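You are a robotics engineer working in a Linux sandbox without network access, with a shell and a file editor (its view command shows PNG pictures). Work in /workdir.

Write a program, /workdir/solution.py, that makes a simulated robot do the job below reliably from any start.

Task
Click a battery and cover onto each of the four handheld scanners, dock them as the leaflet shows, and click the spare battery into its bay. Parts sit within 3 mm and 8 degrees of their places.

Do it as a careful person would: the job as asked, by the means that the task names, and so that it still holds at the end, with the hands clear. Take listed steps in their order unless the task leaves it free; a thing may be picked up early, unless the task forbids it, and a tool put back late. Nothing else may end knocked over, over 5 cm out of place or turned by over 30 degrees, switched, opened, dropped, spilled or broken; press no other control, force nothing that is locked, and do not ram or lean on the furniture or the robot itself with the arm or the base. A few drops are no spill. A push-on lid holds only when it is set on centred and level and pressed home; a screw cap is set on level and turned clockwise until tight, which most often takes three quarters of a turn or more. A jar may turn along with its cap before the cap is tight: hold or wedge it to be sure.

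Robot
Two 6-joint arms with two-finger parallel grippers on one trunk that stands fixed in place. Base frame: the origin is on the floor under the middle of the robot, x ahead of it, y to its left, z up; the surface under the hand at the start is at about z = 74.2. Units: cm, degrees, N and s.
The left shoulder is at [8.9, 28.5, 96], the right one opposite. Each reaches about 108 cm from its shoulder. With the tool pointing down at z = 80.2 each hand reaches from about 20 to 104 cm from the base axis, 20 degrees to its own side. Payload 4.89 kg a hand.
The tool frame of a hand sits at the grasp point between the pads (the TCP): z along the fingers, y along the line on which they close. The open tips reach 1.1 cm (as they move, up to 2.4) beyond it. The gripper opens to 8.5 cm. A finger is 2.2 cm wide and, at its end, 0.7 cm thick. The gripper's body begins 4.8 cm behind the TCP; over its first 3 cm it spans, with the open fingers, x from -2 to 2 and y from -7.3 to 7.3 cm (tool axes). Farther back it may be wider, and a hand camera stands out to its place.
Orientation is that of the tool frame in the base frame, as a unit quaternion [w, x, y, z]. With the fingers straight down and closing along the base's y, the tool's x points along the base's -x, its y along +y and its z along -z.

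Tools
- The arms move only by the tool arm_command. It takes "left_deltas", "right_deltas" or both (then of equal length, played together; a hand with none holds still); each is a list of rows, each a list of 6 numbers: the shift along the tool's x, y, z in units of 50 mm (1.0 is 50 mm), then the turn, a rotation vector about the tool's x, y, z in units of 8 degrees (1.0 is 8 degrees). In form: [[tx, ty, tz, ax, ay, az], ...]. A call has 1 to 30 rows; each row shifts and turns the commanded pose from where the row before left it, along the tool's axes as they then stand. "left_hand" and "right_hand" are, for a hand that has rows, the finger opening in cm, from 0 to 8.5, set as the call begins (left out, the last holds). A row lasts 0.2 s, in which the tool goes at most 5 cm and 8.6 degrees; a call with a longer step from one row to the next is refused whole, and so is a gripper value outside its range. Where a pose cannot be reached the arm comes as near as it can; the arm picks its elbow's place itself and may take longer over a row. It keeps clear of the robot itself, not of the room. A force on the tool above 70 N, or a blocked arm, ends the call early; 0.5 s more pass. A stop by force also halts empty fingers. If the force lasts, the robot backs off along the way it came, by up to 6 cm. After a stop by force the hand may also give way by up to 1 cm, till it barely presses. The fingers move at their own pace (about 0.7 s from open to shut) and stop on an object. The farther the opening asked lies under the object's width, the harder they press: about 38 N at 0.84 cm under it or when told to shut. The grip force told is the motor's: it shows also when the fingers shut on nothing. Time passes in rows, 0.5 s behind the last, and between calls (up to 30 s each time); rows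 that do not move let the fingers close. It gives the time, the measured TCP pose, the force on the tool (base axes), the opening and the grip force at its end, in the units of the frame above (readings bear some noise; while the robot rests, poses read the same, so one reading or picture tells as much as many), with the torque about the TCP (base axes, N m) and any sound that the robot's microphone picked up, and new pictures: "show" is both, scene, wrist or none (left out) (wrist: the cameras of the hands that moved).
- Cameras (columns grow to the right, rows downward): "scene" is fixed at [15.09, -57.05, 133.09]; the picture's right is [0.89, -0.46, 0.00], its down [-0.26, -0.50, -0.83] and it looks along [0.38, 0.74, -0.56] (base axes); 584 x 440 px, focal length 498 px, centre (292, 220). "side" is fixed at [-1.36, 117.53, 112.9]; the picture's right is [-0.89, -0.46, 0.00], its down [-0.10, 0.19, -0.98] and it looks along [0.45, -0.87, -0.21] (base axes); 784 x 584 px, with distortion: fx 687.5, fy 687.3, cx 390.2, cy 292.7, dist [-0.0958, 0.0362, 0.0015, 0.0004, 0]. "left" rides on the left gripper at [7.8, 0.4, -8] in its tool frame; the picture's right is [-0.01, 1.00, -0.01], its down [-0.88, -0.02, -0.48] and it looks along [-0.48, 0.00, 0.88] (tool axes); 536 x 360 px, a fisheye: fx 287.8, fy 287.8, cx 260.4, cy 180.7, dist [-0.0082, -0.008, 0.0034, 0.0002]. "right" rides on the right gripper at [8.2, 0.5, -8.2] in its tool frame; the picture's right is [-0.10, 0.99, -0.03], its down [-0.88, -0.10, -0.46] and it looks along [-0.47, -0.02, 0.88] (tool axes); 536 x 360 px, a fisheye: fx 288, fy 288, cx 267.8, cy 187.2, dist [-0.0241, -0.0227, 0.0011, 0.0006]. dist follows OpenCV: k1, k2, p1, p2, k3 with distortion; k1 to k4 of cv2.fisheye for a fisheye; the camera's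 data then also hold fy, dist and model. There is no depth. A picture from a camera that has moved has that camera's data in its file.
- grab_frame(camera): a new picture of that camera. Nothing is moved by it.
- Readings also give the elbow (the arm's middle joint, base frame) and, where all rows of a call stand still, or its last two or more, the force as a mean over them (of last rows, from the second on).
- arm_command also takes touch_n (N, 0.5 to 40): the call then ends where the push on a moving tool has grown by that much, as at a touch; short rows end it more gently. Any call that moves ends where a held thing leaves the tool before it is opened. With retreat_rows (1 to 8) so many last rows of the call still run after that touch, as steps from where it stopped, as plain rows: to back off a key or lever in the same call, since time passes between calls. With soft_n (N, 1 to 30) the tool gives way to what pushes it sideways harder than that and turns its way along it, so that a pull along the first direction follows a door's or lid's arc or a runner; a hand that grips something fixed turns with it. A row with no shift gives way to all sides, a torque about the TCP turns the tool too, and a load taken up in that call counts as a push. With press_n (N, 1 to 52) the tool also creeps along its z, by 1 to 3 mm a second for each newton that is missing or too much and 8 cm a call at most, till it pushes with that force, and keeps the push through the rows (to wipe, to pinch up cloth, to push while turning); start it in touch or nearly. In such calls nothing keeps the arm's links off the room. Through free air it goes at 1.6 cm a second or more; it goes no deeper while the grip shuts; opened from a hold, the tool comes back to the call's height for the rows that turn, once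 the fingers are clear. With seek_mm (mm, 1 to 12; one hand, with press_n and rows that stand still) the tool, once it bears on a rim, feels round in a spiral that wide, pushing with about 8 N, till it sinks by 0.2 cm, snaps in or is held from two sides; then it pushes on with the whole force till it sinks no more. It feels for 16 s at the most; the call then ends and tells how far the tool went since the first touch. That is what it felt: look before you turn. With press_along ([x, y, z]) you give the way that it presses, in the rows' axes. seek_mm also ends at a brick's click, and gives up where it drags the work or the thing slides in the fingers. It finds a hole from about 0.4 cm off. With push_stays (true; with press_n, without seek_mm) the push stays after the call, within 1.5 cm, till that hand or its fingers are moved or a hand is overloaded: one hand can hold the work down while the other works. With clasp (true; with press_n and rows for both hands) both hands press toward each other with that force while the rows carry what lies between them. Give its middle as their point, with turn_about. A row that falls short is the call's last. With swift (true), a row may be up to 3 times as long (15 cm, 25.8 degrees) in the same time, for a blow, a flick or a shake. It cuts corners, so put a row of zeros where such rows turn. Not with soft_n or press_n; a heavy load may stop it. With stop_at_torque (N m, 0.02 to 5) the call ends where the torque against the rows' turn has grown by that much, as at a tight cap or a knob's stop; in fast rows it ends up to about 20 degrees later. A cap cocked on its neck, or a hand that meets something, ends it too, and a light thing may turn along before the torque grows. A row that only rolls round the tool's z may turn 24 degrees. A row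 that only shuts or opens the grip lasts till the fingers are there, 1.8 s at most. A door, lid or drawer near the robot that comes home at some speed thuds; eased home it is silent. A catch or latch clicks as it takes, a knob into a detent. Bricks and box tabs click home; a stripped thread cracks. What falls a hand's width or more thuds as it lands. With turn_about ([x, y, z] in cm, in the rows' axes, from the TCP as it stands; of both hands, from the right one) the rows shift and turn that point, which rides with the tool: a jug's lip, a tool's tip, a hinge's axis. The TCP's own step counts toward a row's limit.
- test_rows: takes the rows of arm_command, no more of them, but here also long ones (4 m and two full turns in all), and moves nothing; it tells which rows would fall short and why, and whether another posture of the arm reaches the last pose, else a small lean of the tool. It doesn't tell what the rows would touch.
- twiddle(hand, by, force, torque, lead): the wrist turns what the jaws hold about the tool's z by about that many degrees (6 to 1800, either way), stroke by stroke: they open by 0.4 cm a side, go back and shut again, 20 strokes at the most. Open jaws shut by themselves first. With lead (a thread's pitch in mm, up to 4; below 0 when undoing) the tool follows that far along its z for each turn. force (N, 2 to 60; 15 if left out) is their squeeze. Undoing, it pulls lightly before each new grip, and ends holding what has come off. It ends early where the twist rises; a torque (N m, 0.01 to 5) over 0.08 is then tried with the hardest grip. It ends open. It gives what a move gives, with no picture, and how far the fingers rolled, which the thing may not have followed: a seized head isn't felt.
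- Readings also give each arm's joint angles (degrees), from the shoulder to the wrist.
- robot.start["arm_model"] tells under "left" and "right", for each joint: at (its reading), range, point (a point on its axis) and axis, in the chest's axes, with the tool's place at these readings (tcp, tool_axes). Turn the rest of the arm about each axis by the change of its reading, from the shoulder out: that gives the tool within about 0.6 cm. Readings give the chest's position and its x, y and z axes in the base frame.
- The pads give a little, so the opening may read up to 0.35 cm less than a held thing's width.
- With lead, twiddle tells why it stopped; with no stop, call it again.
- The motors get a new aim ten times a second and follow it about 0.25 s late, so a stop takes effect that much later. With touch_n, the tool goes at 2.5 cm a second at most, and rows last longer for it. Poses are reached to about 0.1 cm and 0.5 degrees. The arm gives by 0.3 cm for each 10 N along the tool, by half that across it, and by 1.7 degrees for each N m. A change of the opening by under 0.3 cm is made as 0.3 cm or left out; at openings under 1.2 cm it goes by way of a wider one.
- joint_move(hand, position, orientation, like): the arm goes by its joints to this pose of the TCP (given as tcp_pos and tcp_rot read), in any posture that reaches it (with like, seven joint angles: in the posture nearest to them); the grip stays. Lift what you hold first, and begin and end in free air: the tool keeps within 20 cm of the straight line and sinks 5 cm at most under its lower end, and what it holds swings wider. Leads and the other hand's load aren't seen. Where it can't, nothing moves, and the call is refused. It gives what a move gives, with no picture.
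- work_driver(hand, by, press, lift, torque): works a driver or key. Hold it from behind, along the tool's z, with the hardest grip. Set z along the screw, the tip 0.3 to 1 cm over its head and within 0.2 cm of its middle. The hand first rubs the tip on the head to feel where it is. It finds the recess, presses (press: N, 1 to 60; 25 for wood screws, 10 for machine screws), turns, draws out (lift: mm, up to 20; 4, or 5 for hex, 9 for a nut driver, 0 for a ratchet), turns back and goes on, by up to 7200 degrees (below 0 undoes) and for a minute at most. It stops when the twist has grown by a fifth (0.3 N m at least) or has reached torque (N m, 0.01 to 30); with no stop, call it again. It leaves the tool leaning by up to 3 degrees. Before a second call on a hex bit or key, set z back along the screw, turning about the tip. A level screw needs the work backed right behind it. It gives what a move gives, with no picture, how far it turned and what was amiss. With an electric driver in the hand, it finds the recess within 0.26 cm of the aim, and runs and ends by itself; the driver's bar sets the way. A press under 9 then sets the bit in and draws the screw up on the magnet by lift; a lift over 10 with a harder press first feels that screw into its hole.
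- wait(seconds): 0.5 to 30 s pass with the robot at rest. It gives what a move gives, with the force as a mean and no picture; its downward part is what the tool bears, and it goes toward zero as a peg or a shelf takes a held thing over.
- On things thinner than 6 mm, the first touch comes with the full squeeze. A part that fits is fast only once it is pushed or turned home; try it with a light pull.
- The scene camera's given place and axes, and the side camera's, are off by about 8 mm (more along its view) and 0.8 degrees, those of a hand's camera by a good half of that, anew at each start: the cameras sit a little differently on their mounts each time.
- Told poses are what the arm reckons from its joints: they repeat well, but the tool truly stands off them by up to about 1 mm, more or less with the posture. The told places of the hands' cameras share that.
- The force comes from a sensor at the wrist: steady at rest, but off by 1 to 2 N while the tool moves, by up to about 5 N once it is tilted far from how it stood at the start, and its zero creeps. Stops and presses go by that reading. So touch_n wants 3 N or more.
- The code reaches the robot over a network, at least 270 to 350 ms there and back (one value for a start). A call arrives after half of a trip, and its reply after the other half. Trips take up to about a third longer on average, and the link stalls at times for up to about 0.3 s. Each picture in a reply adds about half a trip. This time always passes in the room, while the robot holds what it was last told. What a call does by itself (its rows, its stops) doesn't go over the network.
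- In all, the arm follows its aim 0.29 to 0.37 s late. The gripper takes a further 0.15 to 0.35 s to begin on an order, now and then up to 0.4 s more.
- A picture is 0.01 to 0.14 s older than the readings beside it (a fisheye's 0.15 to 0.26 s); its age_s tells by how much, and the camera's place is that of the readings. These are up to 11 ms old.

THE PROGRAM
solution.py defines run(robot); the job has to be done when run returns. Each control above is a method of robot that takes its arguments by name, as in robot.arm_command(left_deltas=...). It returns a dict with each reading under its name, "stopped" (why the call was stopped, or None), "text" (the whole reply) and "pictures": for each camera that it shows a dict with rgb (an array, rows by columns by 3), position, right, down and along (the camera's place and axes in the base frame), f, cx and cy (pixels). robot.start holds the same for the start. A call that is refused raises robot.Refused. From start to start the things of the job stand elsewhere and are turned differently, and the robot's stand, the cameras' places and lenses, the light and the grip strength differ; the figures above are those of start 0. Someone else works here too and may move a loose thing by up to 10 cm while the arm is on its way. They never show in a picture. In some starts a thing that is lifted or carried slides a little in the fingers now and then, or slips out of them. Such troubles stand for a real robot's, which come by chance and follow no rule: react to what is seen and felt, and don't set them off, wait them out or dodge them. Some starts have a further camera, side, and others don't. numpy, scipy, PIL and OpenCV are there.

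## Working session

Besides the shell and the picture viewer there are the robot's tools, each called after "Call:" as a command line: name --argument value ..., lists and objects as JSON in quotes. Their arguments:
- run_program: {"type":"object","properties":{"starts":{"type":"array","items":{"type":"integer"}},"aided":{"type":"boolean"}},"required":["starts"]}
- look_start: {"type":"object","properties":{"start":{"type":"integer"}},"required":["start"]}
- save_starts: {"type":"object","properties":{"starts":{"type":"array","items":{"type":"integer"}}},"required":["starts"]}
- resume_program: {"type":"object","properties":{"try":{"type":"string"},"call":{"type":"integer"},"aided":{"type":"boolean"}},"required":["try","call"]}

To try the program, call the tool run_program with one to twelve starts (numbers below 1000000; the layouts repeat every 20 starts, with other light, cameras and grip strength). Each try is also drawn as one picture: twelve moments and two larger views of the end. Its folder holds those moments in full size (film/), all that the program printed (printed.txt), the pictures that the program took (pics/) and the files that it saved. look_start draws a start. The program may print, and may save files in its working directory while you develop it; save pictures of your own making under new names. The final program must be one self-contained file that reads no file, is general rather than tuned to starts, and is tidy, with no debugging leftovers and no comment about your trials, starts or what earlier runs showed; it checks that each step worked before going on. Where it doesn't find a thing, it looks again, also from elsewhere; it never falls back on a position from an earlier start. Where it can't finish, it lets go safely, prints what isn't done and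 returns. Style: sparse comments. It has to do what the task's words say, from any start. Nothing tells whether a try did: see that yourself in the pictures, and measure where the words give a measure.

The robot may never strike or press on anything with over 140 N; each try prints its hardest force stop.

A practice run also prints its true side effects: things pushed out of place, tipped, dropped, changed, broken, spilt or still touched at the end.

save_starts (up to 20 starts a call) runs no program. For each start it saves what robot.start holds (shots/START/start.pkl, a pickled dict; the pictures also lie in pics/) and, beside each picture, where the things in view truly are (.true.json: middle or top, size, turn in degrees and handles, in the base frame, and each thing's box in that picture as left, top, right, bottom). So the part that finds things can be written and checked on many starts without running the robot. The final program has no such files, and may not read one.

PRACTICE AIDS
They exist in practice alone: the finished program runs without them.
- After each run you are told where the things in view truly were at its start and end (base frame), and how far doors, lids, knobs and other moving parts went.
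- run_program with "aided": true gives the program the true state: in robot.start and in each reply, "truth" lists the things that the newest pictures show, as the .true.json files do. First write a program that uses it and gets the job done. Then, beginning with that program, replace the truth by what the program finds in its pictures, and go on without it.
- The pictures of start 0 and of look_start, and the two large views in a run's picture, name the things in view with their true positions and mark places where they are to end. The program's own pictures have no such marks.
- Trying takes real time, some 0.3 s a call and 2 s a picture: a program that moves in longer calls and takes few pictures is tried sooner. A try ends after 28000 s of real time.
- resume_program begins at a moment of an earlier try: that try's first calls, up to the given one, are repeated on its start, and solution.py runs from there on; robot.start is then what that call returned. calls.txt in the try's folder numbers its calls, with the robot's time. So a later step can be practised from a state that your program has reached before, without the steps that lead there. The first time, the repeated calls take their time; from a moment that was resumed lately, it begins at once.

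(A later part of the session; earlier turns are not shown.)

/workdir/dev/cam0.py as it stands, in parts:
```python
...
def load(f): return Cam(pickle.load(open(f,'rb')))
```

```bash
cd /workdir && cat dev/ex3.py dev/ex4.py dev/calib0.py dev/montage.py
```

```text
def brief(tag,o,h='left'):
    keep=[l for l in o['text'].split('\n') if not any(l.startswith(k) for k in ('right' if h=='left' else 'left','chest',h+'_joint',h+'_elbow',h+' joints'))]
    print(tag,'|',' ; '.join(keep),'| stopped:',o['stopped'],[k for k in o if not k.startswith(('left','right','chest'))])
def tip(op): return 1.1+np.sqrt(33.05-(op/2-0.55)**2)-4.4
def run(robot):
    b=Bot(robot); h='left'; Z=74.8
    b.move('right',[45,-40,105])
    def go(p,R=None,**k):
        b.move(h,p,R,**k); b.call('wait',seconds=0.5); o=b.move(h,p,R); b.call('wait',seconds=0.5); print('  at',b.pose(h)[0],'want',np.round(p,2)); return o
    def still(n=3,**k): return b.call('arm_command',left_deltas=[[0]*6]*n,**k)
    def tr(name):
        o=b.shot(h,name); print(name,[(t['name'][-7:],t['centre'],t.get('yaw'),t.get('tilt')) for t in o['truth'] if np.hypot(t['centre'][0]-b.pose(h)[0][0],t['centre'][1]-b.pose(h)[0][1])<6])
    bay=np.array([47.4,24.0,0])+Rz(-97.1)@[0,0.65,0]
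    for name,c,yaw,w,hh in (('bat',[45.2,35.3],90,3.6,1.3),('cov',[53.5,45.5],42,4.7,1.7)):
        zt=Z+0.35+tip(w)
        go([*c,zt+5],down(yaw),op=w+2); go([*c,zt]); tr(name+'0')
        brief('grip',still(1,left_hand=0)); tr(name+'1')
        go([*c,zt+5]); tr(name+'2')
        go([*bay[:2],zt+5],down(-7.1)); tr(name+'3')
        go([*bay[:2],zt+2.0+(0.7 if name=='bat' else 1.8)]); tr(name+'4')
        brief('touch',b.move(h,[*bay[:2],zt+1.7],step=0.2,touch_n=4)); tr(name+'5')
        for f in (10,20,30,40,50):
            o=still(5,press_n=f); brief('press %d'%f,o)
            if 'click' in o['text']: break
        tr(name+'6')
        brief('rest',b.call('wait',seconds=0.5))
        brief('open',still(1,left_hand=w+1.5))
        go([*bay[:2],zt+7]); tr(name+'7')
def brief(tag,o,hs=('left',)):
    keep=[l for l in o['text'].split('\n') if not any(l.startswith(k) for k in ['chest']+[h+s for h in('left','right') for s in ('_elbow',' joints')]+[h for h in('left','right') if h not in hs])]
    print(tag,'|',' ; '.join(keep))
def tip(op): return 1.1+np.sqrt(33.05-(op/2-0.55)**2)-4.4
def T(R,p):
    M=np.eye(4);M[:3,:3]=R;M[:3,3]=p;return M
def run(robot):
    b=Bot(robot); Z=74.8
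    def go(h,M,**k):
        p,R=M[:3,3],M[:3,:3]
        o=b.move(h,p,R,**k); p1=b.pose(h)[0]; b.call('wait',seconds=0.5);p2=b.pose(h)[0]; o=b.move(h,p,R); b.call('wait',seconds=0.5); print('  ',h,'err',(p1-p).round(2),(p2-p).round(2),(b.pose(h)[0]-p).round(2),b.last[h+'_joint angles']); return o
    def still(h,n=3,**k): return b.call('arm_command',**{h+'_deltas':[[0]*6]*n},**k)
    def tr(h,name):
        o=b.shot(h,name); print(name,[t for t in o['truth'] if 'handheld' in t['name'] and t['tilt']!=0])
    S=T(Rz(-97),[47.8,24.1,Z])
    GA=T(Rz(90)@DOWN,[0,0.0,0.3+tip(5.6)])
    GB=T(np.array([[0,0,-1.],[1,0,0],[0,-1,0]]).T,[0,6.2,0.93])
    print(np.linalg.det(GB[:3,:3]))
    if np.linalg.det(GB[:3,:3])<0: GB[:3,1]*=-1
    up=T(np.eye(3),[0,0,4])
    go('left',up@S@GA,op=7); go('left',S@GA); tr('left','a0')
    brief('grip',still('left',1,left_hand=0))
    go('left',up@up@S@GA); tr('left','a1')
    H=T(Rz(180)@Rx(45),[56,6,Z+14])
    go('left',T(np.eye(3),[0,0,4])@T(Rz(180),[50,15,Z+10])@GA)
    go('left',H@GA); tr('left','a2'); brief('hold',b.last)
    go('right',H@GB@T(np.eye(3),[0,0,-9])); tr('right','b0'); b.shot('side','side0'); b.shot('scene','scene0')
    go('right',H@GB); tr('right','b1'); tr('left','a3'); b.shot('side','side1'); b.shot('scene','scene1')
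    brief('gripB',still('right',1,right_hand=0),('left','right')); tr('right','b2')
    brief('openA',still('left',1,left_hand=7.5),('left','right')); tr('right','b3')
    go('left',H@GA@T(np.eye(3),[0,0,-8])); tr('left','a4'); tr('right','b4')
    go('left',T(down(0),[50,40,100]))
    D=T(Rz(-86.5),[69.1,14.1,Z])
    P=lambda dz,dy=0:D@T(Rz(180)@Rx(90),[13.2,3.4-0.93+dy,1.6+7.35+dz])
    go('right',P(5,-12)@GB); tr('right','b5')
    go('right',P(4)@GB); tr('right','b6'); b.shot('side','side2')
    M=P(-1)@GB
    brief('touch',b.move('right',M[:3,3],M[:3,:3],step=0.3,touch_n=5),('right',)); tr('right','b7')
    for f in (10,15,20,30,40,50):
        o=still('right',5,press_n=f); brief('press %d'%f,o,('right',))
        if 'snap' in o['text']: break
    tr('right','b8')
    brief('open',still('right',1,right_hand=7),('right',)); tr('right','b9')
    go('right',P(8)@GB); tr('right','bA'); b.shot('side','side3')
import sys,glob; sys.path.insert(0,'dev')
from cam0 import *
from scipy.optimize import least_squares
np.set_printoptions(precision=3,suppress=True,linewidth=180)
fs=sorted(glob.glob('runs/004_start11/d??.pkl'))
cams=[load(f) for f in fs]
base=[(c.p.copy(),c.R.copy()) for c in cams]
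o=np.array([69.1,14.1,75.8]); Rd=Rz(-86); ex,ey=Rd[:,0],Rd[:,1]
ppc=15; XR=(-19,19); YR=(-8,8)
def apply(x):
    for c,(p,R) in zip(cams,base):
        c.p=p+R@x[:3]; c.R=R@Rot.from_rotvec(x[3:6]).as_matrix()
pts=np.array([(-8,-2),(-6,-2),(-4,-2),(-8,-3.5),(-6,-3.5),(-4,-3.5),(5.5,-3.5),(8,-2),(10,-2),(12,-2),(8,-3.5),(10,-3.5),(13,-3.5),(0,-2.8)])
x=np.zeros(6)
for it in range(4):
    ims=[cv2.cvtColor(c.plane(o,ex,ey,XR,YR,ppc),cv2.COLOR_RGB2GRAY).astype(np.float32) for c in cams]
    ref=ims[5] if it==0 else ims[5]
    obs=[]
    for j,(a,b) in enumerate(pts):
        u=int(round((a-XR[0])*ppc)); v=int(round((YR[1]-b)*ppc)); w=18; S=22 if it==0 else 8
        T=ref[v-w:v+w+1,u-w:u+w+1]
        for i,im in enumerate(ims):
            r=cv2.matchTemplate(im[v-w-S:v+w+S+1,u-w-S:u+w+S+1],T,cv2.TM_CCOEFF_NORMED)
            _,m,_,(px,py)=cv2.minMaxLoc(r)
            if m<0.85 or not(0<px<2*S and 0<py<2*S): continue
            dx=0.5*(r[py,px-1]-r[py,px+1])/(r[py,px-1]+r[py,px+1]-2*m); dy=0.5*(r[py-1,px]-r[py+1,px])/(r[py-1,px]+r[py+1,px]-2*m)
            P=o+ex*(a+(px+dx-S)/ppc)+ey*(b-(py+dy-S)/ppc)
            obs.append((i,j,cams[i].project(P)))
    P0=np.array([o+ex*a+ey*b for a,b in pts])
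    def res(y):
        apply(y); P=y[6:].reshape(-1,3)
        return np.concatenate([cams[i].project(P[j])-uv for i,j,uv in obs])
    r=least_squares(res,np.r_[x,P0.ravel()],loss='soft_l1',f_scale=0.5); x=r.x[:6]; apply(x); P=r.x[6:].reshape(-1,3)
    o[2]=np.median(P[:,2])
    print(len(obs),x[:3],np.degrees(x[3:]),np.sqrt(np.mean(r.fun**2)),P[:,2])
e=r.fun.reshape(-1,2)
for i in range(len(cams)): 
    m=[k for k,ob in enumerate(obs) if ob[0]==i]; print(i,len(m),e[m].mean(0),e[m].std(0))
np.save('tmp/he11.npy',x)
for z in (o[2],79.0):
    oo=o.copy(); oo[2]=z
    ims=np.array([c.plane(oo,ex,ey,XR,YR,45) for c in cams])
    cv2.imwrite('tmp/dock_%d.png'%z,cv2.convertScaleAbs(np.median(ims,0)[...,::-1],alpha=2))
import sys, cv2, numpy as np
def montage(files, cols, out, scale=1.0, labels=None):
    ims=[cv2.imread(f) if isinstance(f,str) else f for f in files]
    ims=[cv2.resize(i,None,fx=scale,fy=scale,interpolation=cv2.INTER_CUBIC if scale>1 else cv2.INTER_AREA) for i in ims]
    h=max(i.shape[0] for i in ims); w=max(i.shape[1] for i in ims)
    rows=(len(ims)+cols-1)//cols
    M=np.zeros((rows*h,cols*w,3),np.uint8)
    for k,i in enumerate(ims):
        r,c=divmod(k,cols); M[r*h:r*h+i.shape[0],c*w:c*w+i.shape[1]]=i
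        lab=labels[k] if labels else (files[k][-28:] if isinstance(files[k],str) else '')
        cv2.putText(M,lab,(c*w+4,r*h+14),0,0.45,(0,255,255),1)
    cv2.imwrite(out,M)
if __name__=='__main__':
    montage(sys.argv[4:],int(sys.argv[2]),sys.argv[1],float(sys.argv[3]))
```

View /workdir/start0/pics/000_scene.png

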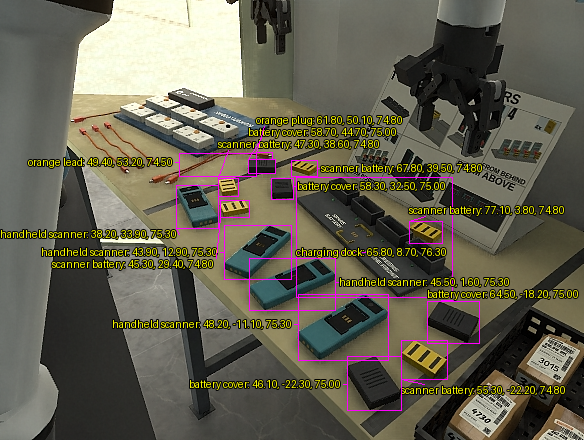

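```bash
cd /workdir && python3 dev/montage.py tmp/m1.png 3 1.0 runs/004_start11/d00.png runs/004_start11/s00.png runs/004_start11/b00.png runs/005_start11/bat0.png runs/005_start11/bat3.png runs/005_start11/cov3.png runs/007_start11/a2.png runs/007_start11/b0.png runs/007_start11/b6.png; ls runs/*/ | head -120
```

```text
runs/002_start0/:
bat1.pkl
bat1.png
bat2.pkl
bat2.png
calls.txt
cov1.pkl
cov1.png
cov2.pkl
cov2.png
dock1.pkl
dock1.png
dock2.pkl
dock2.png
dock3.pkl
dock3.png
film
film.png
leaf1.pkl
leaf1.png
leaf2.pkl
leaf2.png
leaf3.pkl
leaf3.png
pics
printed.txt
scan1.pkl
scan1.png
scan2.pkl
scan2.png
scan3.pkl
scan3.png
solution.py

runs/003_start9/:
pics

runs/004_start11/:
b00.pkl
b00.png
b01.pkl
b01.png
b02.pkl
b02.png
b03.pkl
b03.png
b04.pkl
b04.png
b05.pkl
b05.png
b06.pkl
b06.png
calls.txt
d00.pkl
d00.png
d01.pkl
d01.png
d02.pkl
d02.png
d03.pkl
d03.png
d04.pkl
d04.png
d05.pkl
d05.png
d06.pkl
d06.png
d07.pkl
d07.png
d08.pkl
d08.png
d09.pkl
d09.png
d10.pkl
d10.png
d11.pkl
d11.png
d12.pkl
d12.png
d13.pkl
d13.png
d14.pkl
d14.png
d15.pkl
d15.png
f0.pkl
f0.png
f2.pkl
f2.png
f4.pkl
f4.png
f6.pkl
f6.png
f8.pkl
f8.png
film
film.png
pics
printed.txt
s00.pkl
s00.png
s01.pkl
s01.png
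s02.pkl
s02.png
s03.pkl
s03.png
s04.pkl
s04.png
s05.pkl
s05.png
s06.pkl
s06.png
s07.pkl
s07.png
s08.pkl
s08.png
s09.pkl
s09.png
s10.pkl
```

View /workdir/tmp/m1.png

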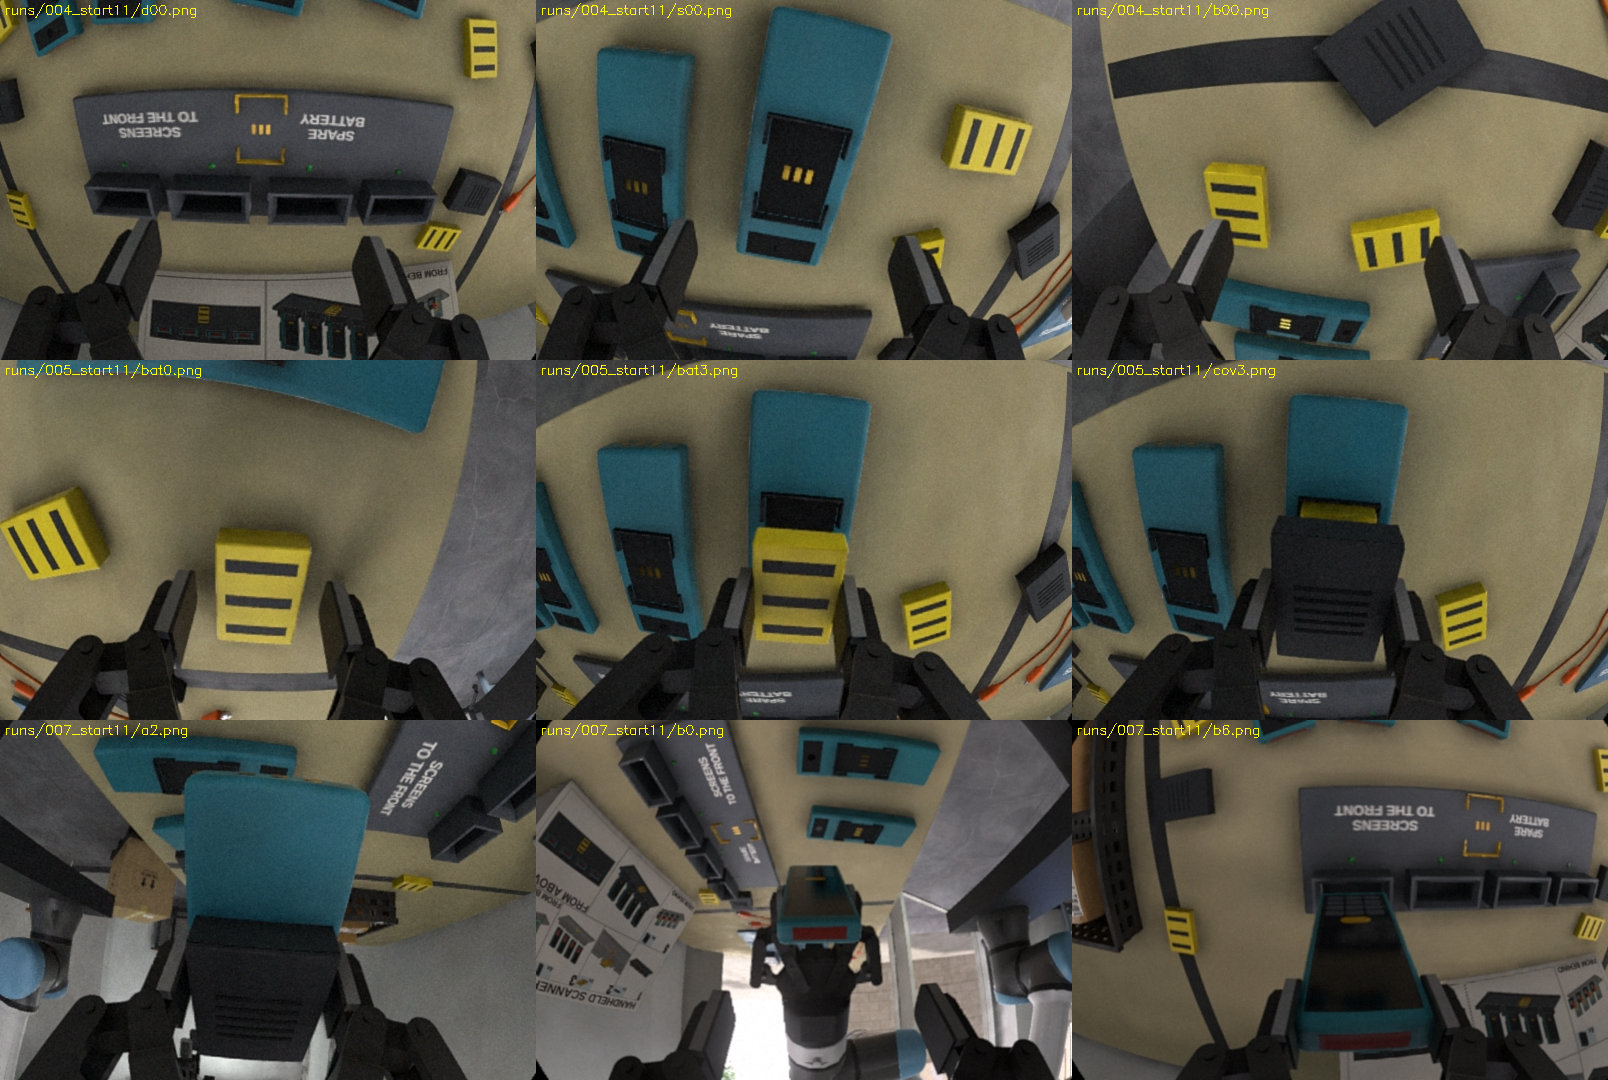

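```bash
cd /workdir && cat shots/0/pics/000_scene.true.json | head -c 2500; echo; python3 - <<'E'
import pickle
s=pickle.load(open('shots/0/start.pkl','rb'))
print(s.keys())
import pprint
pprint.pprint(s['arm_model'],width=160)
print(s['text'])
E
cat runs/007_start11/printed.txt | head -60
```

```text
{"time_s": 0.0, "things": [{"name": "charging dock", "centre": [65.8, 8.7, 76.3], "size": [36.0, 12.6, 4.2], "yaw": -88.0, "tilt": 0, "foot_top_z": [74.2, 78.4], "box": [296, 177, 452, 297]}, {"name": "handheld scanner", "centre": [38.2, 33.9, 75.3], "size": [5.6, 14.8, 2.2], "yaw": -3.0, "tilt": 0, "foot_top_z": [74.2, 76.4], "box": [176, 185, 218, 228]}, {"name": "handheld scanner", "centre": [43.9, 12.9, 75.3], "size": [5.6, 14.8, 2.2], "yaw": -58.0, "tilt": 0, "foot_top_z": [74.2, 76.4], "box": [224, 225, 291, 279]}, {"name": "handheld scanner", "centre": [45.5, 1.6, 75.3], "size": [5.6, 14.8, 2.2], "yaw": -84.0, "tilt": 0, "foot_top_z": [74.2, 76.4], "box": [249, 258, 335, 310]}, {"name": "handheld scanner", "centre": [48.2, -11.1, 75.3], "size": [5.6, 14.8, 2.2], "yaw": -79.0, "tilt": 0, "foot_top_z": [74.2, 76.4], "box": [298, 294, 388, 360]}, {"name": "scanner battery", "centre": [67.8, 39.5, 74.8], "size": [3.6, 5.6, 1.3], "yaw": 29.0, "tilt": 0, "foot_top_z": [74.2, 75.5], "box": [291, 160, 317, 176]}, {"name": "scanner battery", "centre": [47.3, 38.6, 74.8], "size": [3.6, 5.6, 1.3], "yaw": -11.0, "tilt": 0, "foot_top_z": [74.2, 75.5], "box": [218, 178, 238, 196]}, {"name": "scanner battery", "centre": [55.3, -22.2, 74.8], "size": [3.6, 5.6, 1.3], "yaw": 20.0, "tilt": 0, "foot_top_z": [74.2, 75.5], "box": [401, 340, 447, 379]}, {"name": "scanner battery", "centre": [77.1, 3.8, 74.8], "size": [3.6, 5.6, 1.3], "yaw": -161.0, "tilt": 0, "foot_top_z": [74.2, 75.5], "box":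 [409, 221, 442, 243]}, {"name": "scanner battery", "centre": [45.3, 29.4, 74.8], "size": [3.6, 5.6, 1.3], "yaw": 83.0, "tilt": 0, "foot_top_z": [74.2, 75.5], "box": [220, 200, 249, 217]}, {"name": "battery cover", "centre": [46.1, -22.3, 75.0], "size": [4.7, 6.7, 1.7], "yaw": -4.0, "tilt": 0, "foot_top_z": [74.2, 75.8], "box": [347, 356, 401, 410]}, {"name": "battery cover", "centre": [58.3, 32.5, 75.0], "size": [4.7, 6.7, 1.7], "yaw": 158.0, "tilt": 0, "foot_top_z": [74.2, 75.8], "box": [271, 178, 293, 199]}, {"name": "battery cover", "centre": [64.5, -18.2, 75.0], "size": [4.7, 6.7, 1.7], "yaw": 28.0, "tilt": 0, "foot_top_z": [74.2, 75.8], "box": [427, 301, 479, 343]}, {"name": "battery cover", "centre": [58.7, 44.7, 75.0], "size": [4.7, 6.7, 1.7], "yaw": 63.0, "tilt": 0, "foot_top_z": [74.2, 75.8], "box": [248, 159, 275, 173]}, {"name": "orange plug", "centre": [61.8, 50.1, 74.8], "size": [1.2, 1.2, 4.4], "yaw": -132.0, "tilt": 90, "foot_top_z": [74.2, 75.4], "box": [256, 152, 27
dict_keys(['stopped', 'text', 'clock', 'left_tcp_pos', 'left_tcp_rot', 'left_wrist_force', 'left_torque', 'left_opening', 'left_grip_force', 'left_joint angles', 'left_elbow', 'right_tcp_pos', 'right_tcp_rot', 'right_wrist_force', 'right_torque', 'right_opening', 'right_grip_force', 'right_joint angles', 'right_elbow', 'chest position', 'chest axes', 'pictures', 'arm_model'])
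{'left': {'at': [-12.02, 4.35, 0.0, 97.62, 101.99, 90.0, -12.0],
          'axis': [[0.0, 0.0, -1.0],
                   [-0.2083, 0.9781, 0.0],
                   [0.0, 0.0, 0.0],
                   [-0.2083, 0.9781, 0.0],
                   [0.2083, -0.9781, 0.0],
                   [0.9781, 0.2083, 0.0003],
                   [-0.0003, 0.0, 1.0]],
          'point': [[6.0, 42.0, 0.0],
                    [8.87, 28.5, 0.0],
                    [8.87, 28.5, 0.0],
                    [9.3, 41.99, 42.38],
                    [46.81, 49.97, 34.25],
                    [49.45, 37.55, 34.25],
                    [59.23, 39.63, 24.25]],
          'range': [[-170.0, 170.0], [-95.0, 112.0], [0.0, 0.0], [2.0, 164.0], [-66.0, 273.0], [-170.0, 170.0], [-175.0, 175.0]],
          'slides': [False, False, False, False, False, False, False],
          'tcp': [59.24, 39.63, 10.05],
          'tool_axes': [[-1.0, -0.0003, -0.0003], [-0.0003, 1.0, 0.0], [0.0003, 0.0, -1.0]]},
 'right': {'at': [16.98, 20.52, 0.0, 79.34, 99.9, 90.01, 17.0],
           'axis': [[0.0, 0.0, 1.0],
                    [-0.292, 0.9564, 0.0],
                    [0.0, 0.0, 0.0],
                    [-0.292, 0.9564, 0.0],
                    [0.292, -0.9564, 0.0],
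                    [-0.9564, -0.292, -0.0006],
                    [0.0006, 0.0, -1.0]],
           'point': [[6.0, -42.0, 0.0],
                     [1.97, -28.8, 0.0],
                     [1.97, -28.8, 0.0],
                     [20.05, -36.98, 39.8],
                     [56.98, -25.7, 33.09],
                     [53.28, -13.56, 33.09],
                     [62.85, -10.64, 23.09]],
           'range': [[-170.0, 170.0], [-95.0, 112.0], [0.0, 0.0], [2.0, 164.0], [-66.0, 273.0], [-170.0, 170.0], [-175.0, 175.0]],
           'slides': [False, False, False, False, False, False, False],
           'tcp': [62.86, -10.64, 8.89],
           'tool_axes': [[-1.0, 0.0005, -0.0006], [0.0005, 1.0, 0.0], [0.0006, 0.0, -1.0]]}}
clock: 0.0
left_tcp_pos: [59.21, 39.62, 106.05]
left_tcp_rot: [0.0, 0.0, 1.0, 0.0]
left_wrist_force: [0.0, 0.0, 0.0]
left_torque: [0.0, 0.0, 0.0]
left_opening: 8.51
left_grip_force: 0.1
left_joint angles: [-12.0, 4.3, 0.0, 97.6, 102.0, 90.0, -12.0]
left_elbow: [9.3, 42.0, 138.4]
right_tcp_pos: [62.83, -10.63, 104.88]
right_tcp_rot: [0.0, 0.0, 1.0, 0.0]
right_wrist_force: [0.0, 0.0, 0.0]
right_torque: [0.0, 0.0, 0.0]
right_opening: 8.51
right_grip_force: 0.0
right_joint angles: [17.0, 20.5, 0.0, 79.3, 99.9, 90.0, 17.0]
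right_elbow: [19.97, -36.98, 135.79]
chest position: [-0.01, 0.0, 96.02]
chest axes: [[1.0, 0.0, 0.0], [0.0, 1.0, 0.0], [0.0, 0.0, 1.0]]
1.0
   left err [0.05 0.01 0.02] [0.05 0.01 0.03] [ 0.04  0.03 -0.06] [6.0, 14.6, 0.0, 129.8, 144.4, 90.0, -0.9]
   left err [-0.03 -0.06 -0.  ] [-0.04 -0.05  0.04] [0.05 0.01 0.06] [6.0, 20.5, 0.0, 131.1, 151.5, 90.0, -0.9]
a0 []
grip | clock: 124.2 ; left_tcp_pos: [47.85, 24.1, 77.13] ; left_tcp_rot: [-0.001, 0.061, 0.998, 0.0] ; left_wrist_force: [-1.1, 0.5, 2.4] ; left_mean force: [-0.01, 0.03, 1.03] ; left_torque: [-0.19, -0.37, -0.01] ; left_opening: 5.6 ; left_grip_force: 74.0 ; left_joint angles: [6.1, 20.5, 0.0, 131.1, 151.5, 90.0, -0.9]
   left err [-0.09 -0.02 -0.05] [-0.07 -0.01 -0.05] [0.04 0.   0.03] [6.1, 9.1, 0.0, 127.8, 136.9, 90.0, -0.9]
a1 []
   left err [-0.12 -0.08 -0.13] [-0.11 -0.06 -0.12] [-0.05  0.04  0.02] [16.4, 10.4, 0.0, 114.7, 125.1, 89.9, -73.6]
   left err [ 0.04 -0.03  0.05] [ 0.04 -0.02  0.  ] [ 0.03 -0.04 -0.04] [4.4, 20.6, 0.0, 117.2, 142.2, 45.3, -83.6]
a2 [{'name': 'handheld scanner', 'centre': [56.0, 6.9, 89.5], 'size': [5.6, 14.8, 2.2], 'yaw': 180.0, 'tilt': 45, 'foot_top_z': [83.5, 95.5]}]
hold | clock: 142.3 ; left_tcp_pos: [56.03, 7.58, 90.38] ; left_tcp_rot: [0.269, 0.653, 0.654, -0.271] ; left_wrist_force: [-1.0, 0.9, -1.1] ; left_mean force: [-0.98, 1.04, -1.22] ; left_torque: [-0.03, -0.09, 0.09] ; left_opening: 5.6 ; left_grip_force: 74.0 ; left_joint angles: [4.4, 20.6, 0.0, 117.2, 142.2, 45.3, -83.6]
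   right err [-0.02  0.05 -0.02] [-0.01  0.02 -0.04] [0.   0.03 0.06] [8.2, 13.3, 0.0, 109.8, 130.9, 45.4, -78.9]
b0 [{'name': 'handheld scanner', 'centre': [56.0, 6.9, 89.6], 'size': [5.6, 14.8, 2.2], 'yaw': 180.0, 'tilt': 45, 'foot_top_z': [83.6, 95.6]}]
   right err [ 0.03 -0.02 -0.1 ] [ 0.03 -0.05 -0.07] [-0.02  0.01  0.01] [14.9, 23.2, 0.0, 109.6, 147.4, 46.9, -69.3]
b1 [{'name': 'handheld scanner', 'centre': [56.0, 6.9, 89.6], 'size': [5.6, 14.8, 2.2], 'yaw': 180.0, 'tilt': 45, 'foot_top_z': [83.6, 95.6]}]
a3 [{'name': 'handheld scanner', 'centre': [56.0, 6.9, 89.6], 'size': [5.6, 14.8, 2.2], 'yaw': 180.0, 'tilt': 45, 'foot_top_z': [83.6, 95.6]}]
gripB | clock: 160.7 ; left_tcp_pos: [55.99, 7.63, 90.43] ; left_tcp_rot: [0.27, 0.652, 0.655, -0.27] ; left_wrist_force: [-0.7, 1.1, -1.4] ; left_mean force: [-0.82, 0.84, -1.31] ; left_torque: [-0.07, -0.05, 0.01] ; left_opening: 5.6 ; left_grip_force: 74.0 ; left_joint angles: [4.4, 20.4, 0.0, 117.3, 142.1, 45.3, -83.6] ; right_tcp_pos: [55.98, 2.27, 93.86] ; right_tcp_rot: [0.272, -0.653, 0.653, 0.271] ; right_wrist_force: [-1.4, 0.4, 2.7] ; right_mean force: [-1.44, 0.58, 2.61] ; right_torque: [-0.24, -0.18, -0.03] ; right_opening: 5.6 ; right_grip_force: 73.5 ; right_joint angles: [14.9, 23.2, 0.0, 109.6, 147.3, 46.8, -69.3]
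b2 [{'name': 'handheld scanner', 'centre': [56.0, 6.9, 89.6], 'size': [5.6, 14.8, 2.2], 'yaw': 180.0, 'tilt': 45, 'foot_top_z': [83.6, 95.6]}]
openA | clock: 162.7 ; left_tcp_pos: [56.0, 7.63, 90.43] ; left_tcp_rot: [0.27, 0.652, 0.655, -0.27] ; left_wrist_force: [-0.8, 0.9, 0.4] ; left_mean force: [-0.83, 0.76, -0.05] ; left_torque: [-0.07, -0.06, 0.07] ; left_opening: 7.48 ; left_grip_force: 0.0 ; left_joint angles: [4.4, 20.4, 0.0, 117.3, 142.1, 45.3, -83.6] ; right_tcp_pos: [55.96, 2.27, 93.82] ; right_tcp_rot: [0.271, -0.653, 0.654, 0.269] ; right_wrist_force: [-1.2, 1.0, 3.0] ; right_mean force: [-1.36, 0.82, 2.64] ; right_torque: [-0.46, -0.17, -0.1] ; right_opening: 5.6 ; right_grip_force: 74.2 ; right_joint angles: [14.9, 23.3, 0.0, 109.5, 147.3, 47.0, -69.3]
b3 [{'name': 'handheld scanner', 'centre': [56.0, 6.9, 89.5], 'size': [5.6, 14.8, 2.2], 'yaw': 180.0, 'tilt': 45, 'foot_top_z': [83.5, 95.5]}]
   left err [-0.06 -0.03 -0.07] [-0.06 -0.04 -0.06] [0.02 0.01 0.07] [-2.2, 11.6, 0.0, 116.4, 126.1, 44.8, -92.9]
a4 [{'name': 'handheld scanner', 'centre': [56.0, 6.9, 89.5], 'size': [5.6, 14.8, 2.2], 'yaw': 180.0, 'tilt': 45, 'foot_top_z': [83.5, 95.5]}]
b4 [{'name': 'handheld scanner', 'centre': [56.0, 6.9, 89.5], 'size': [5.6, 14.8, 2.2], 'yaw': 180.0, 'tilt': 45, 'foot_top_z': [83.5, 95.5]}]
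   left err [0.06 0.04 0.09] [0.08 0.   0.1 ] [ 0.06 -0.02  0.02] [-15.1, -6.2, 0.0, 117.2, 111.0, 90.0, -15.2]
   right err [0.01 0.04 0.01] [0.01 0.05 0.02] [0.01 0.05 0.  ] [26.3, 30.7, 0.0, 79.2, 109.5, 89.7, 22.7]
b5 [{'name': 'handheld scanner', 'centre': [61.5, 0.5, 88.6], 'size': [5.6, 14.8, 2.2], 'yaw': 94.0, 'tilt': 91, 'foot_top_z': [81.2, 96.1]}]
   right err [ 0.04 -0.04  0.05] [ 0.01 -0.06  0.02] [ 0.01 -0.06  0.02] [23.0, 45.4, 0.0, 55.8, 101.3, 90.0, 19.3]
b6 [{'name': 'handheld scanner', 'centre': [73.5, 1.1, 87.7], 'size': [5.6, 14.8, 2.2], 'yaw': 94.0, 'tilt': 90, 'foot_top_z': [80.3, 95.1]}]
stopped stopped in row 16 (right hand): the force on the tool changed by as much as was asked; the commanded pose now lies on the row's line, as far along as the tool got
touch | clock: 193.7 ; right_tcp_pos: [73.27, 1.11, 89.96] ; right_tcp_rot: [0.001, -0.031, 1.0, -0.001] ; right_wrist_force: [0.3, 0.7, 0.0] ; right_torque: [-0.08, 0.01, 0.01] ; right_opening: 5.6 ; right_grip_force: 74.2 ; right_joint angles: [23.0, 47.0, 0.0, 59.1, 106.1, 90.1, 19.4] ; stopped in row 16 (right hand): the force on the tool changed by as much as was asked; the commanded pose now lies on the row's line, as far along as the tool got
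b7 [{'name': 'handheld scanner', 'centre': [73.5, 1.1, 83.7], 'size': [5.6, 14.8, 2.2], 'yaw': 94.0, 'tilt': 90, 'foot_top_z': [76.2, 91.1]}]
press 10 | clock: 196.0 ; right_tcp_pos: [73.28, 1.13, 89.96] ; right_tcp_rot: [0.001, -0.031, 1.0, -0.001] ; right_wrist_force: [-1.0, 1.1, 9.1] ; right_mean force: [-0.73, 0.23, 6.89] ; right_torque: [-0.17, 0.2, -0.02] ; right_opening: 5.6 ; right_grip_force: 74.5 ; right_joint angles: [23.0, 47.1, 0.0, 58.9, 106.1, 90.2, 19.4]
press 15 | clock: 197.9 ; right_tcp_pos: [73.27, 1.15, 89.96] ; right_tcp_rot: [0.001, -0.031, 1.0, -0.001] ; right_wrist_force: [-1.8, -2.5, 13.8] ; right_mean force: [-1.75, -0.55, 12.52] ; right_torque: [-0.02, 0.15, -0.05] ; right_opening: 5.6 ; right_grip_force: 74.5 ; right_joint angles: [23.1, 47.1, 0.0, 58.9, 106.0, 90.2, 19.4]
press 20 | clock: 199.9 ; right_tcp_pos: [73.27, 1.16, 89.99] ; right_tcp_rot: [0.001, -0.031, 1.0, -0.001] ; right_wrist_force: [-3.1, 0.3, 17.3] ; right_mean force: [-2.57, -1.1, 16.87] ; right_torque: [-0.45, 0.06, 0.1] ; right_opening: 5.6 ; right_grip_force: 73.9 ; right_joint angles: [23.1, 47.1, 0.0, 58.9, 106.0, 90.1, 19.4]
press 30 | clock: 201.8 ; right_tcp_pos: [73.26, 1.19, 89.99] ; right_tcp_rot: [0.002, -0.032, 0.999, -0.002] ; right_wrist_force: [-1.3, -4.5, 29.5] ; right_mean force: [-2.86, -1.39, 26.23] ; right_torque: [0.08, 0.5, -0.13] ; right_opening: 5.6 ; right_grip_force: 74.5 ; right_joint angles: [23.1, 47.2, 0.0, 58.8, 106.0, 90.2, 19.5]
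press 40 | clock: 203.7 ; right_tcp_pos: [73.27, 1.18, 89.99] ; right_tcp_rot: [0.002, -0.032, 1.0, -0.001] ; right_wrist_force: [-3.5, -1.5, 39.0] ; right_mean force: [-3.53, -1.12, 35.98] ; right_torque: [0.46, 0.82, 0.05] ; right_opening: 5.6 ; right_grip_force: 75.0 ; right_joint angles: [23.1, 47.2, 0.0, 58.8, 106.0, 90.2, 19.4]
press 50 | clock: 205.6 ; right_tcp_pos: [73.26, 1.19, 89.99] ; right_tcp_rot: [0.002, -0.032, 0.999, -0.002] ; right_wrist_force: [-4.3, -5.7, 47.3] ; right_mean force: [-5.17, -1.93, 46.17] ; right_torque: [0.46, 0.75, -0.35] ; right_opening: 5.6 ; right_grip_force: 74.4 ; right_joint angles: [23.1, 47.2, 0.0, 58.7, 106.1, 90.2, 19.4]
b8 [{'name': 'handheld scanner', 'centre': [73.5, 1.2, 83.7], 'size': [5.6, 14.8, 2.2], 'yaw': 94.0, 'tilt': 90, 'foot_top_z': [76.2, 91.1]}]
open | clock: 208.5 ; right_tcp_pos: [73.32, 1.2, 89.99] ; right_tcp_rot: [0.0, -0.032, 1.0, -0.002] ; right_wrist_force: [0.4, 0.3, -0.3] ; right_mean force: [0.17, 0.07, -0.05] ; right_torque: [-0.04, 0.07, 0.0] ; right_opening: 7.0 ; right_grip_force: 0.1 ; right_joint angles: [23.1, 47.2, 0.0, 58.5, 105.7, 90.2, 19.5]
b9 [{'name': 'handheld scanner', 'centre': [73.5, 1.2, 83.7], 'size': [5.6, 14.8, 2.2], 'yaw': 94.0, 'tilt': 90, 'foot_top_z': [76.2, 91.1]}]
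   right err [-0.04 -0.17 -2.69] [-0.04 -0.16 -2.7 ] [0.02 0.05 0.02] [23.1, 44.6, 0.0, 51.3, 96.0, 90.2, 19.4]
bA [{'name': 'handheld scanner', 'centre': [73.5, 1.2, 83.7], 'size': [5.6, 14.8, 2.2], 'yaw': 94.0, 'tilt': 90, 'foot_top_z': [76.3, 91.1]}]
```

```bash
cd /workdir && cat > dev/layouts.py <<'E'
import json,glob,numpy as np,cv2,pickle,sys
def truth(s):
    out=[]
    for f in sorted(glob.glob(f'shots/{s}/pics/*.true.json')):
        d=json.load(open(f))
        d=d['things'] if isinstance(d,dict) else d
        for t in d:
            if 'centre' not in t: continue
            if not any(o['name']==t['name'] and np.hypot(*(np.array(o['centre'][:2])-t['centre'][:2]))<0.3 for o in out): out.append(t)
    return out
if __name__=='__main__':
    ims=[]
    for s in range(20):
        im=np.full((400,560,3),255,np.uint8); k=4
        px=lambda p:(int(280-p[1]*k),int(400-(p[0]-20)*k))
        T=truth(s)
        for s2 in (s+20,s+40):
            for t in truth(s2):
                if not any(o['name']==t['name'] and np.hypot(*(np.array(o['centre'][:2])-t['centre'][:2]))<0.5 for o in T): T.append(t)
        for t in T:
            col={'charging dock':(90,90,90),'handheld scanner':(160,140,0),'scanner battery':(0,200,230),'battery cover':(0,0,0)}.get(t['name'],(0,0,255))
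            a=np.radians(t.get('yaw',0)); R=np.array([[np.cos(a),-np.sin(a)],[np.sin(a),np.cos(a)]]); sz=np.array(t['size'][:2])/2
            P=[px(np.array(t['centre'][:2])+R@(sz*c)) for c in ((1,1),(1,-1),(-1,-1),(-1,1))]
            if col==(0,0,255): cv2.polylines(im,[np.array(P)],True,col,1)
            else: cv2.fillPoly(im,[np.array(P)],col)
            if t['name'] in('handheld scanner','charging dock'):
                cv2.circle(im,px(np.array(t['centre'][:2])+R@(sz*(0,0.75))),4,(0,0,255),-1)
        for y in (42,-42): cv2.circle(im,px((6,y)),92*k,(200,150,150),1)
        cv2.putText(im,str(s)+' n=%d'%sum(t['name'] in('handheld scanner','scanner battery','battery cover','charging dock') for t in T),(5,20),0,0.7,(0,0,0),2); cv2.rectangle(im,(0,0),(559,399),(0,0,0),1)
        ims.append(im)
    M=np.vstack([np.hstack(ims[i:i+4]) for i in range(0,20,4)])
    cv2.imwrite('tmp/layouts.png',M)
E
python3 dev/layouts.py
```

```text
Traceback (most recent call last):
  File "/workdir/dev/layouts.py", line 22, in <module>
    a=np.radians(t.get('yaw',0)); R=np.array([[np.cos(a),-np.sin(a)],[np.sin(a),np.cos(a)]]); sz=np.array(t['size'][:2])/2
                                                                                                          ~^^^^^^^^
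KeyError: 'size'
```

View /workdir/tmp/layouts.png

```text
The path /workdir/tmp/layouts.png does not exist. Please provide a valid path.
```

```bash
cd /workdir && sed -i "s/if 'centre' not in t: continue/if 'centre' not in t or 'size' not in t: continue/" dev/layouts.py && python3 dev/layouts.py
```

```text
(no output)
```

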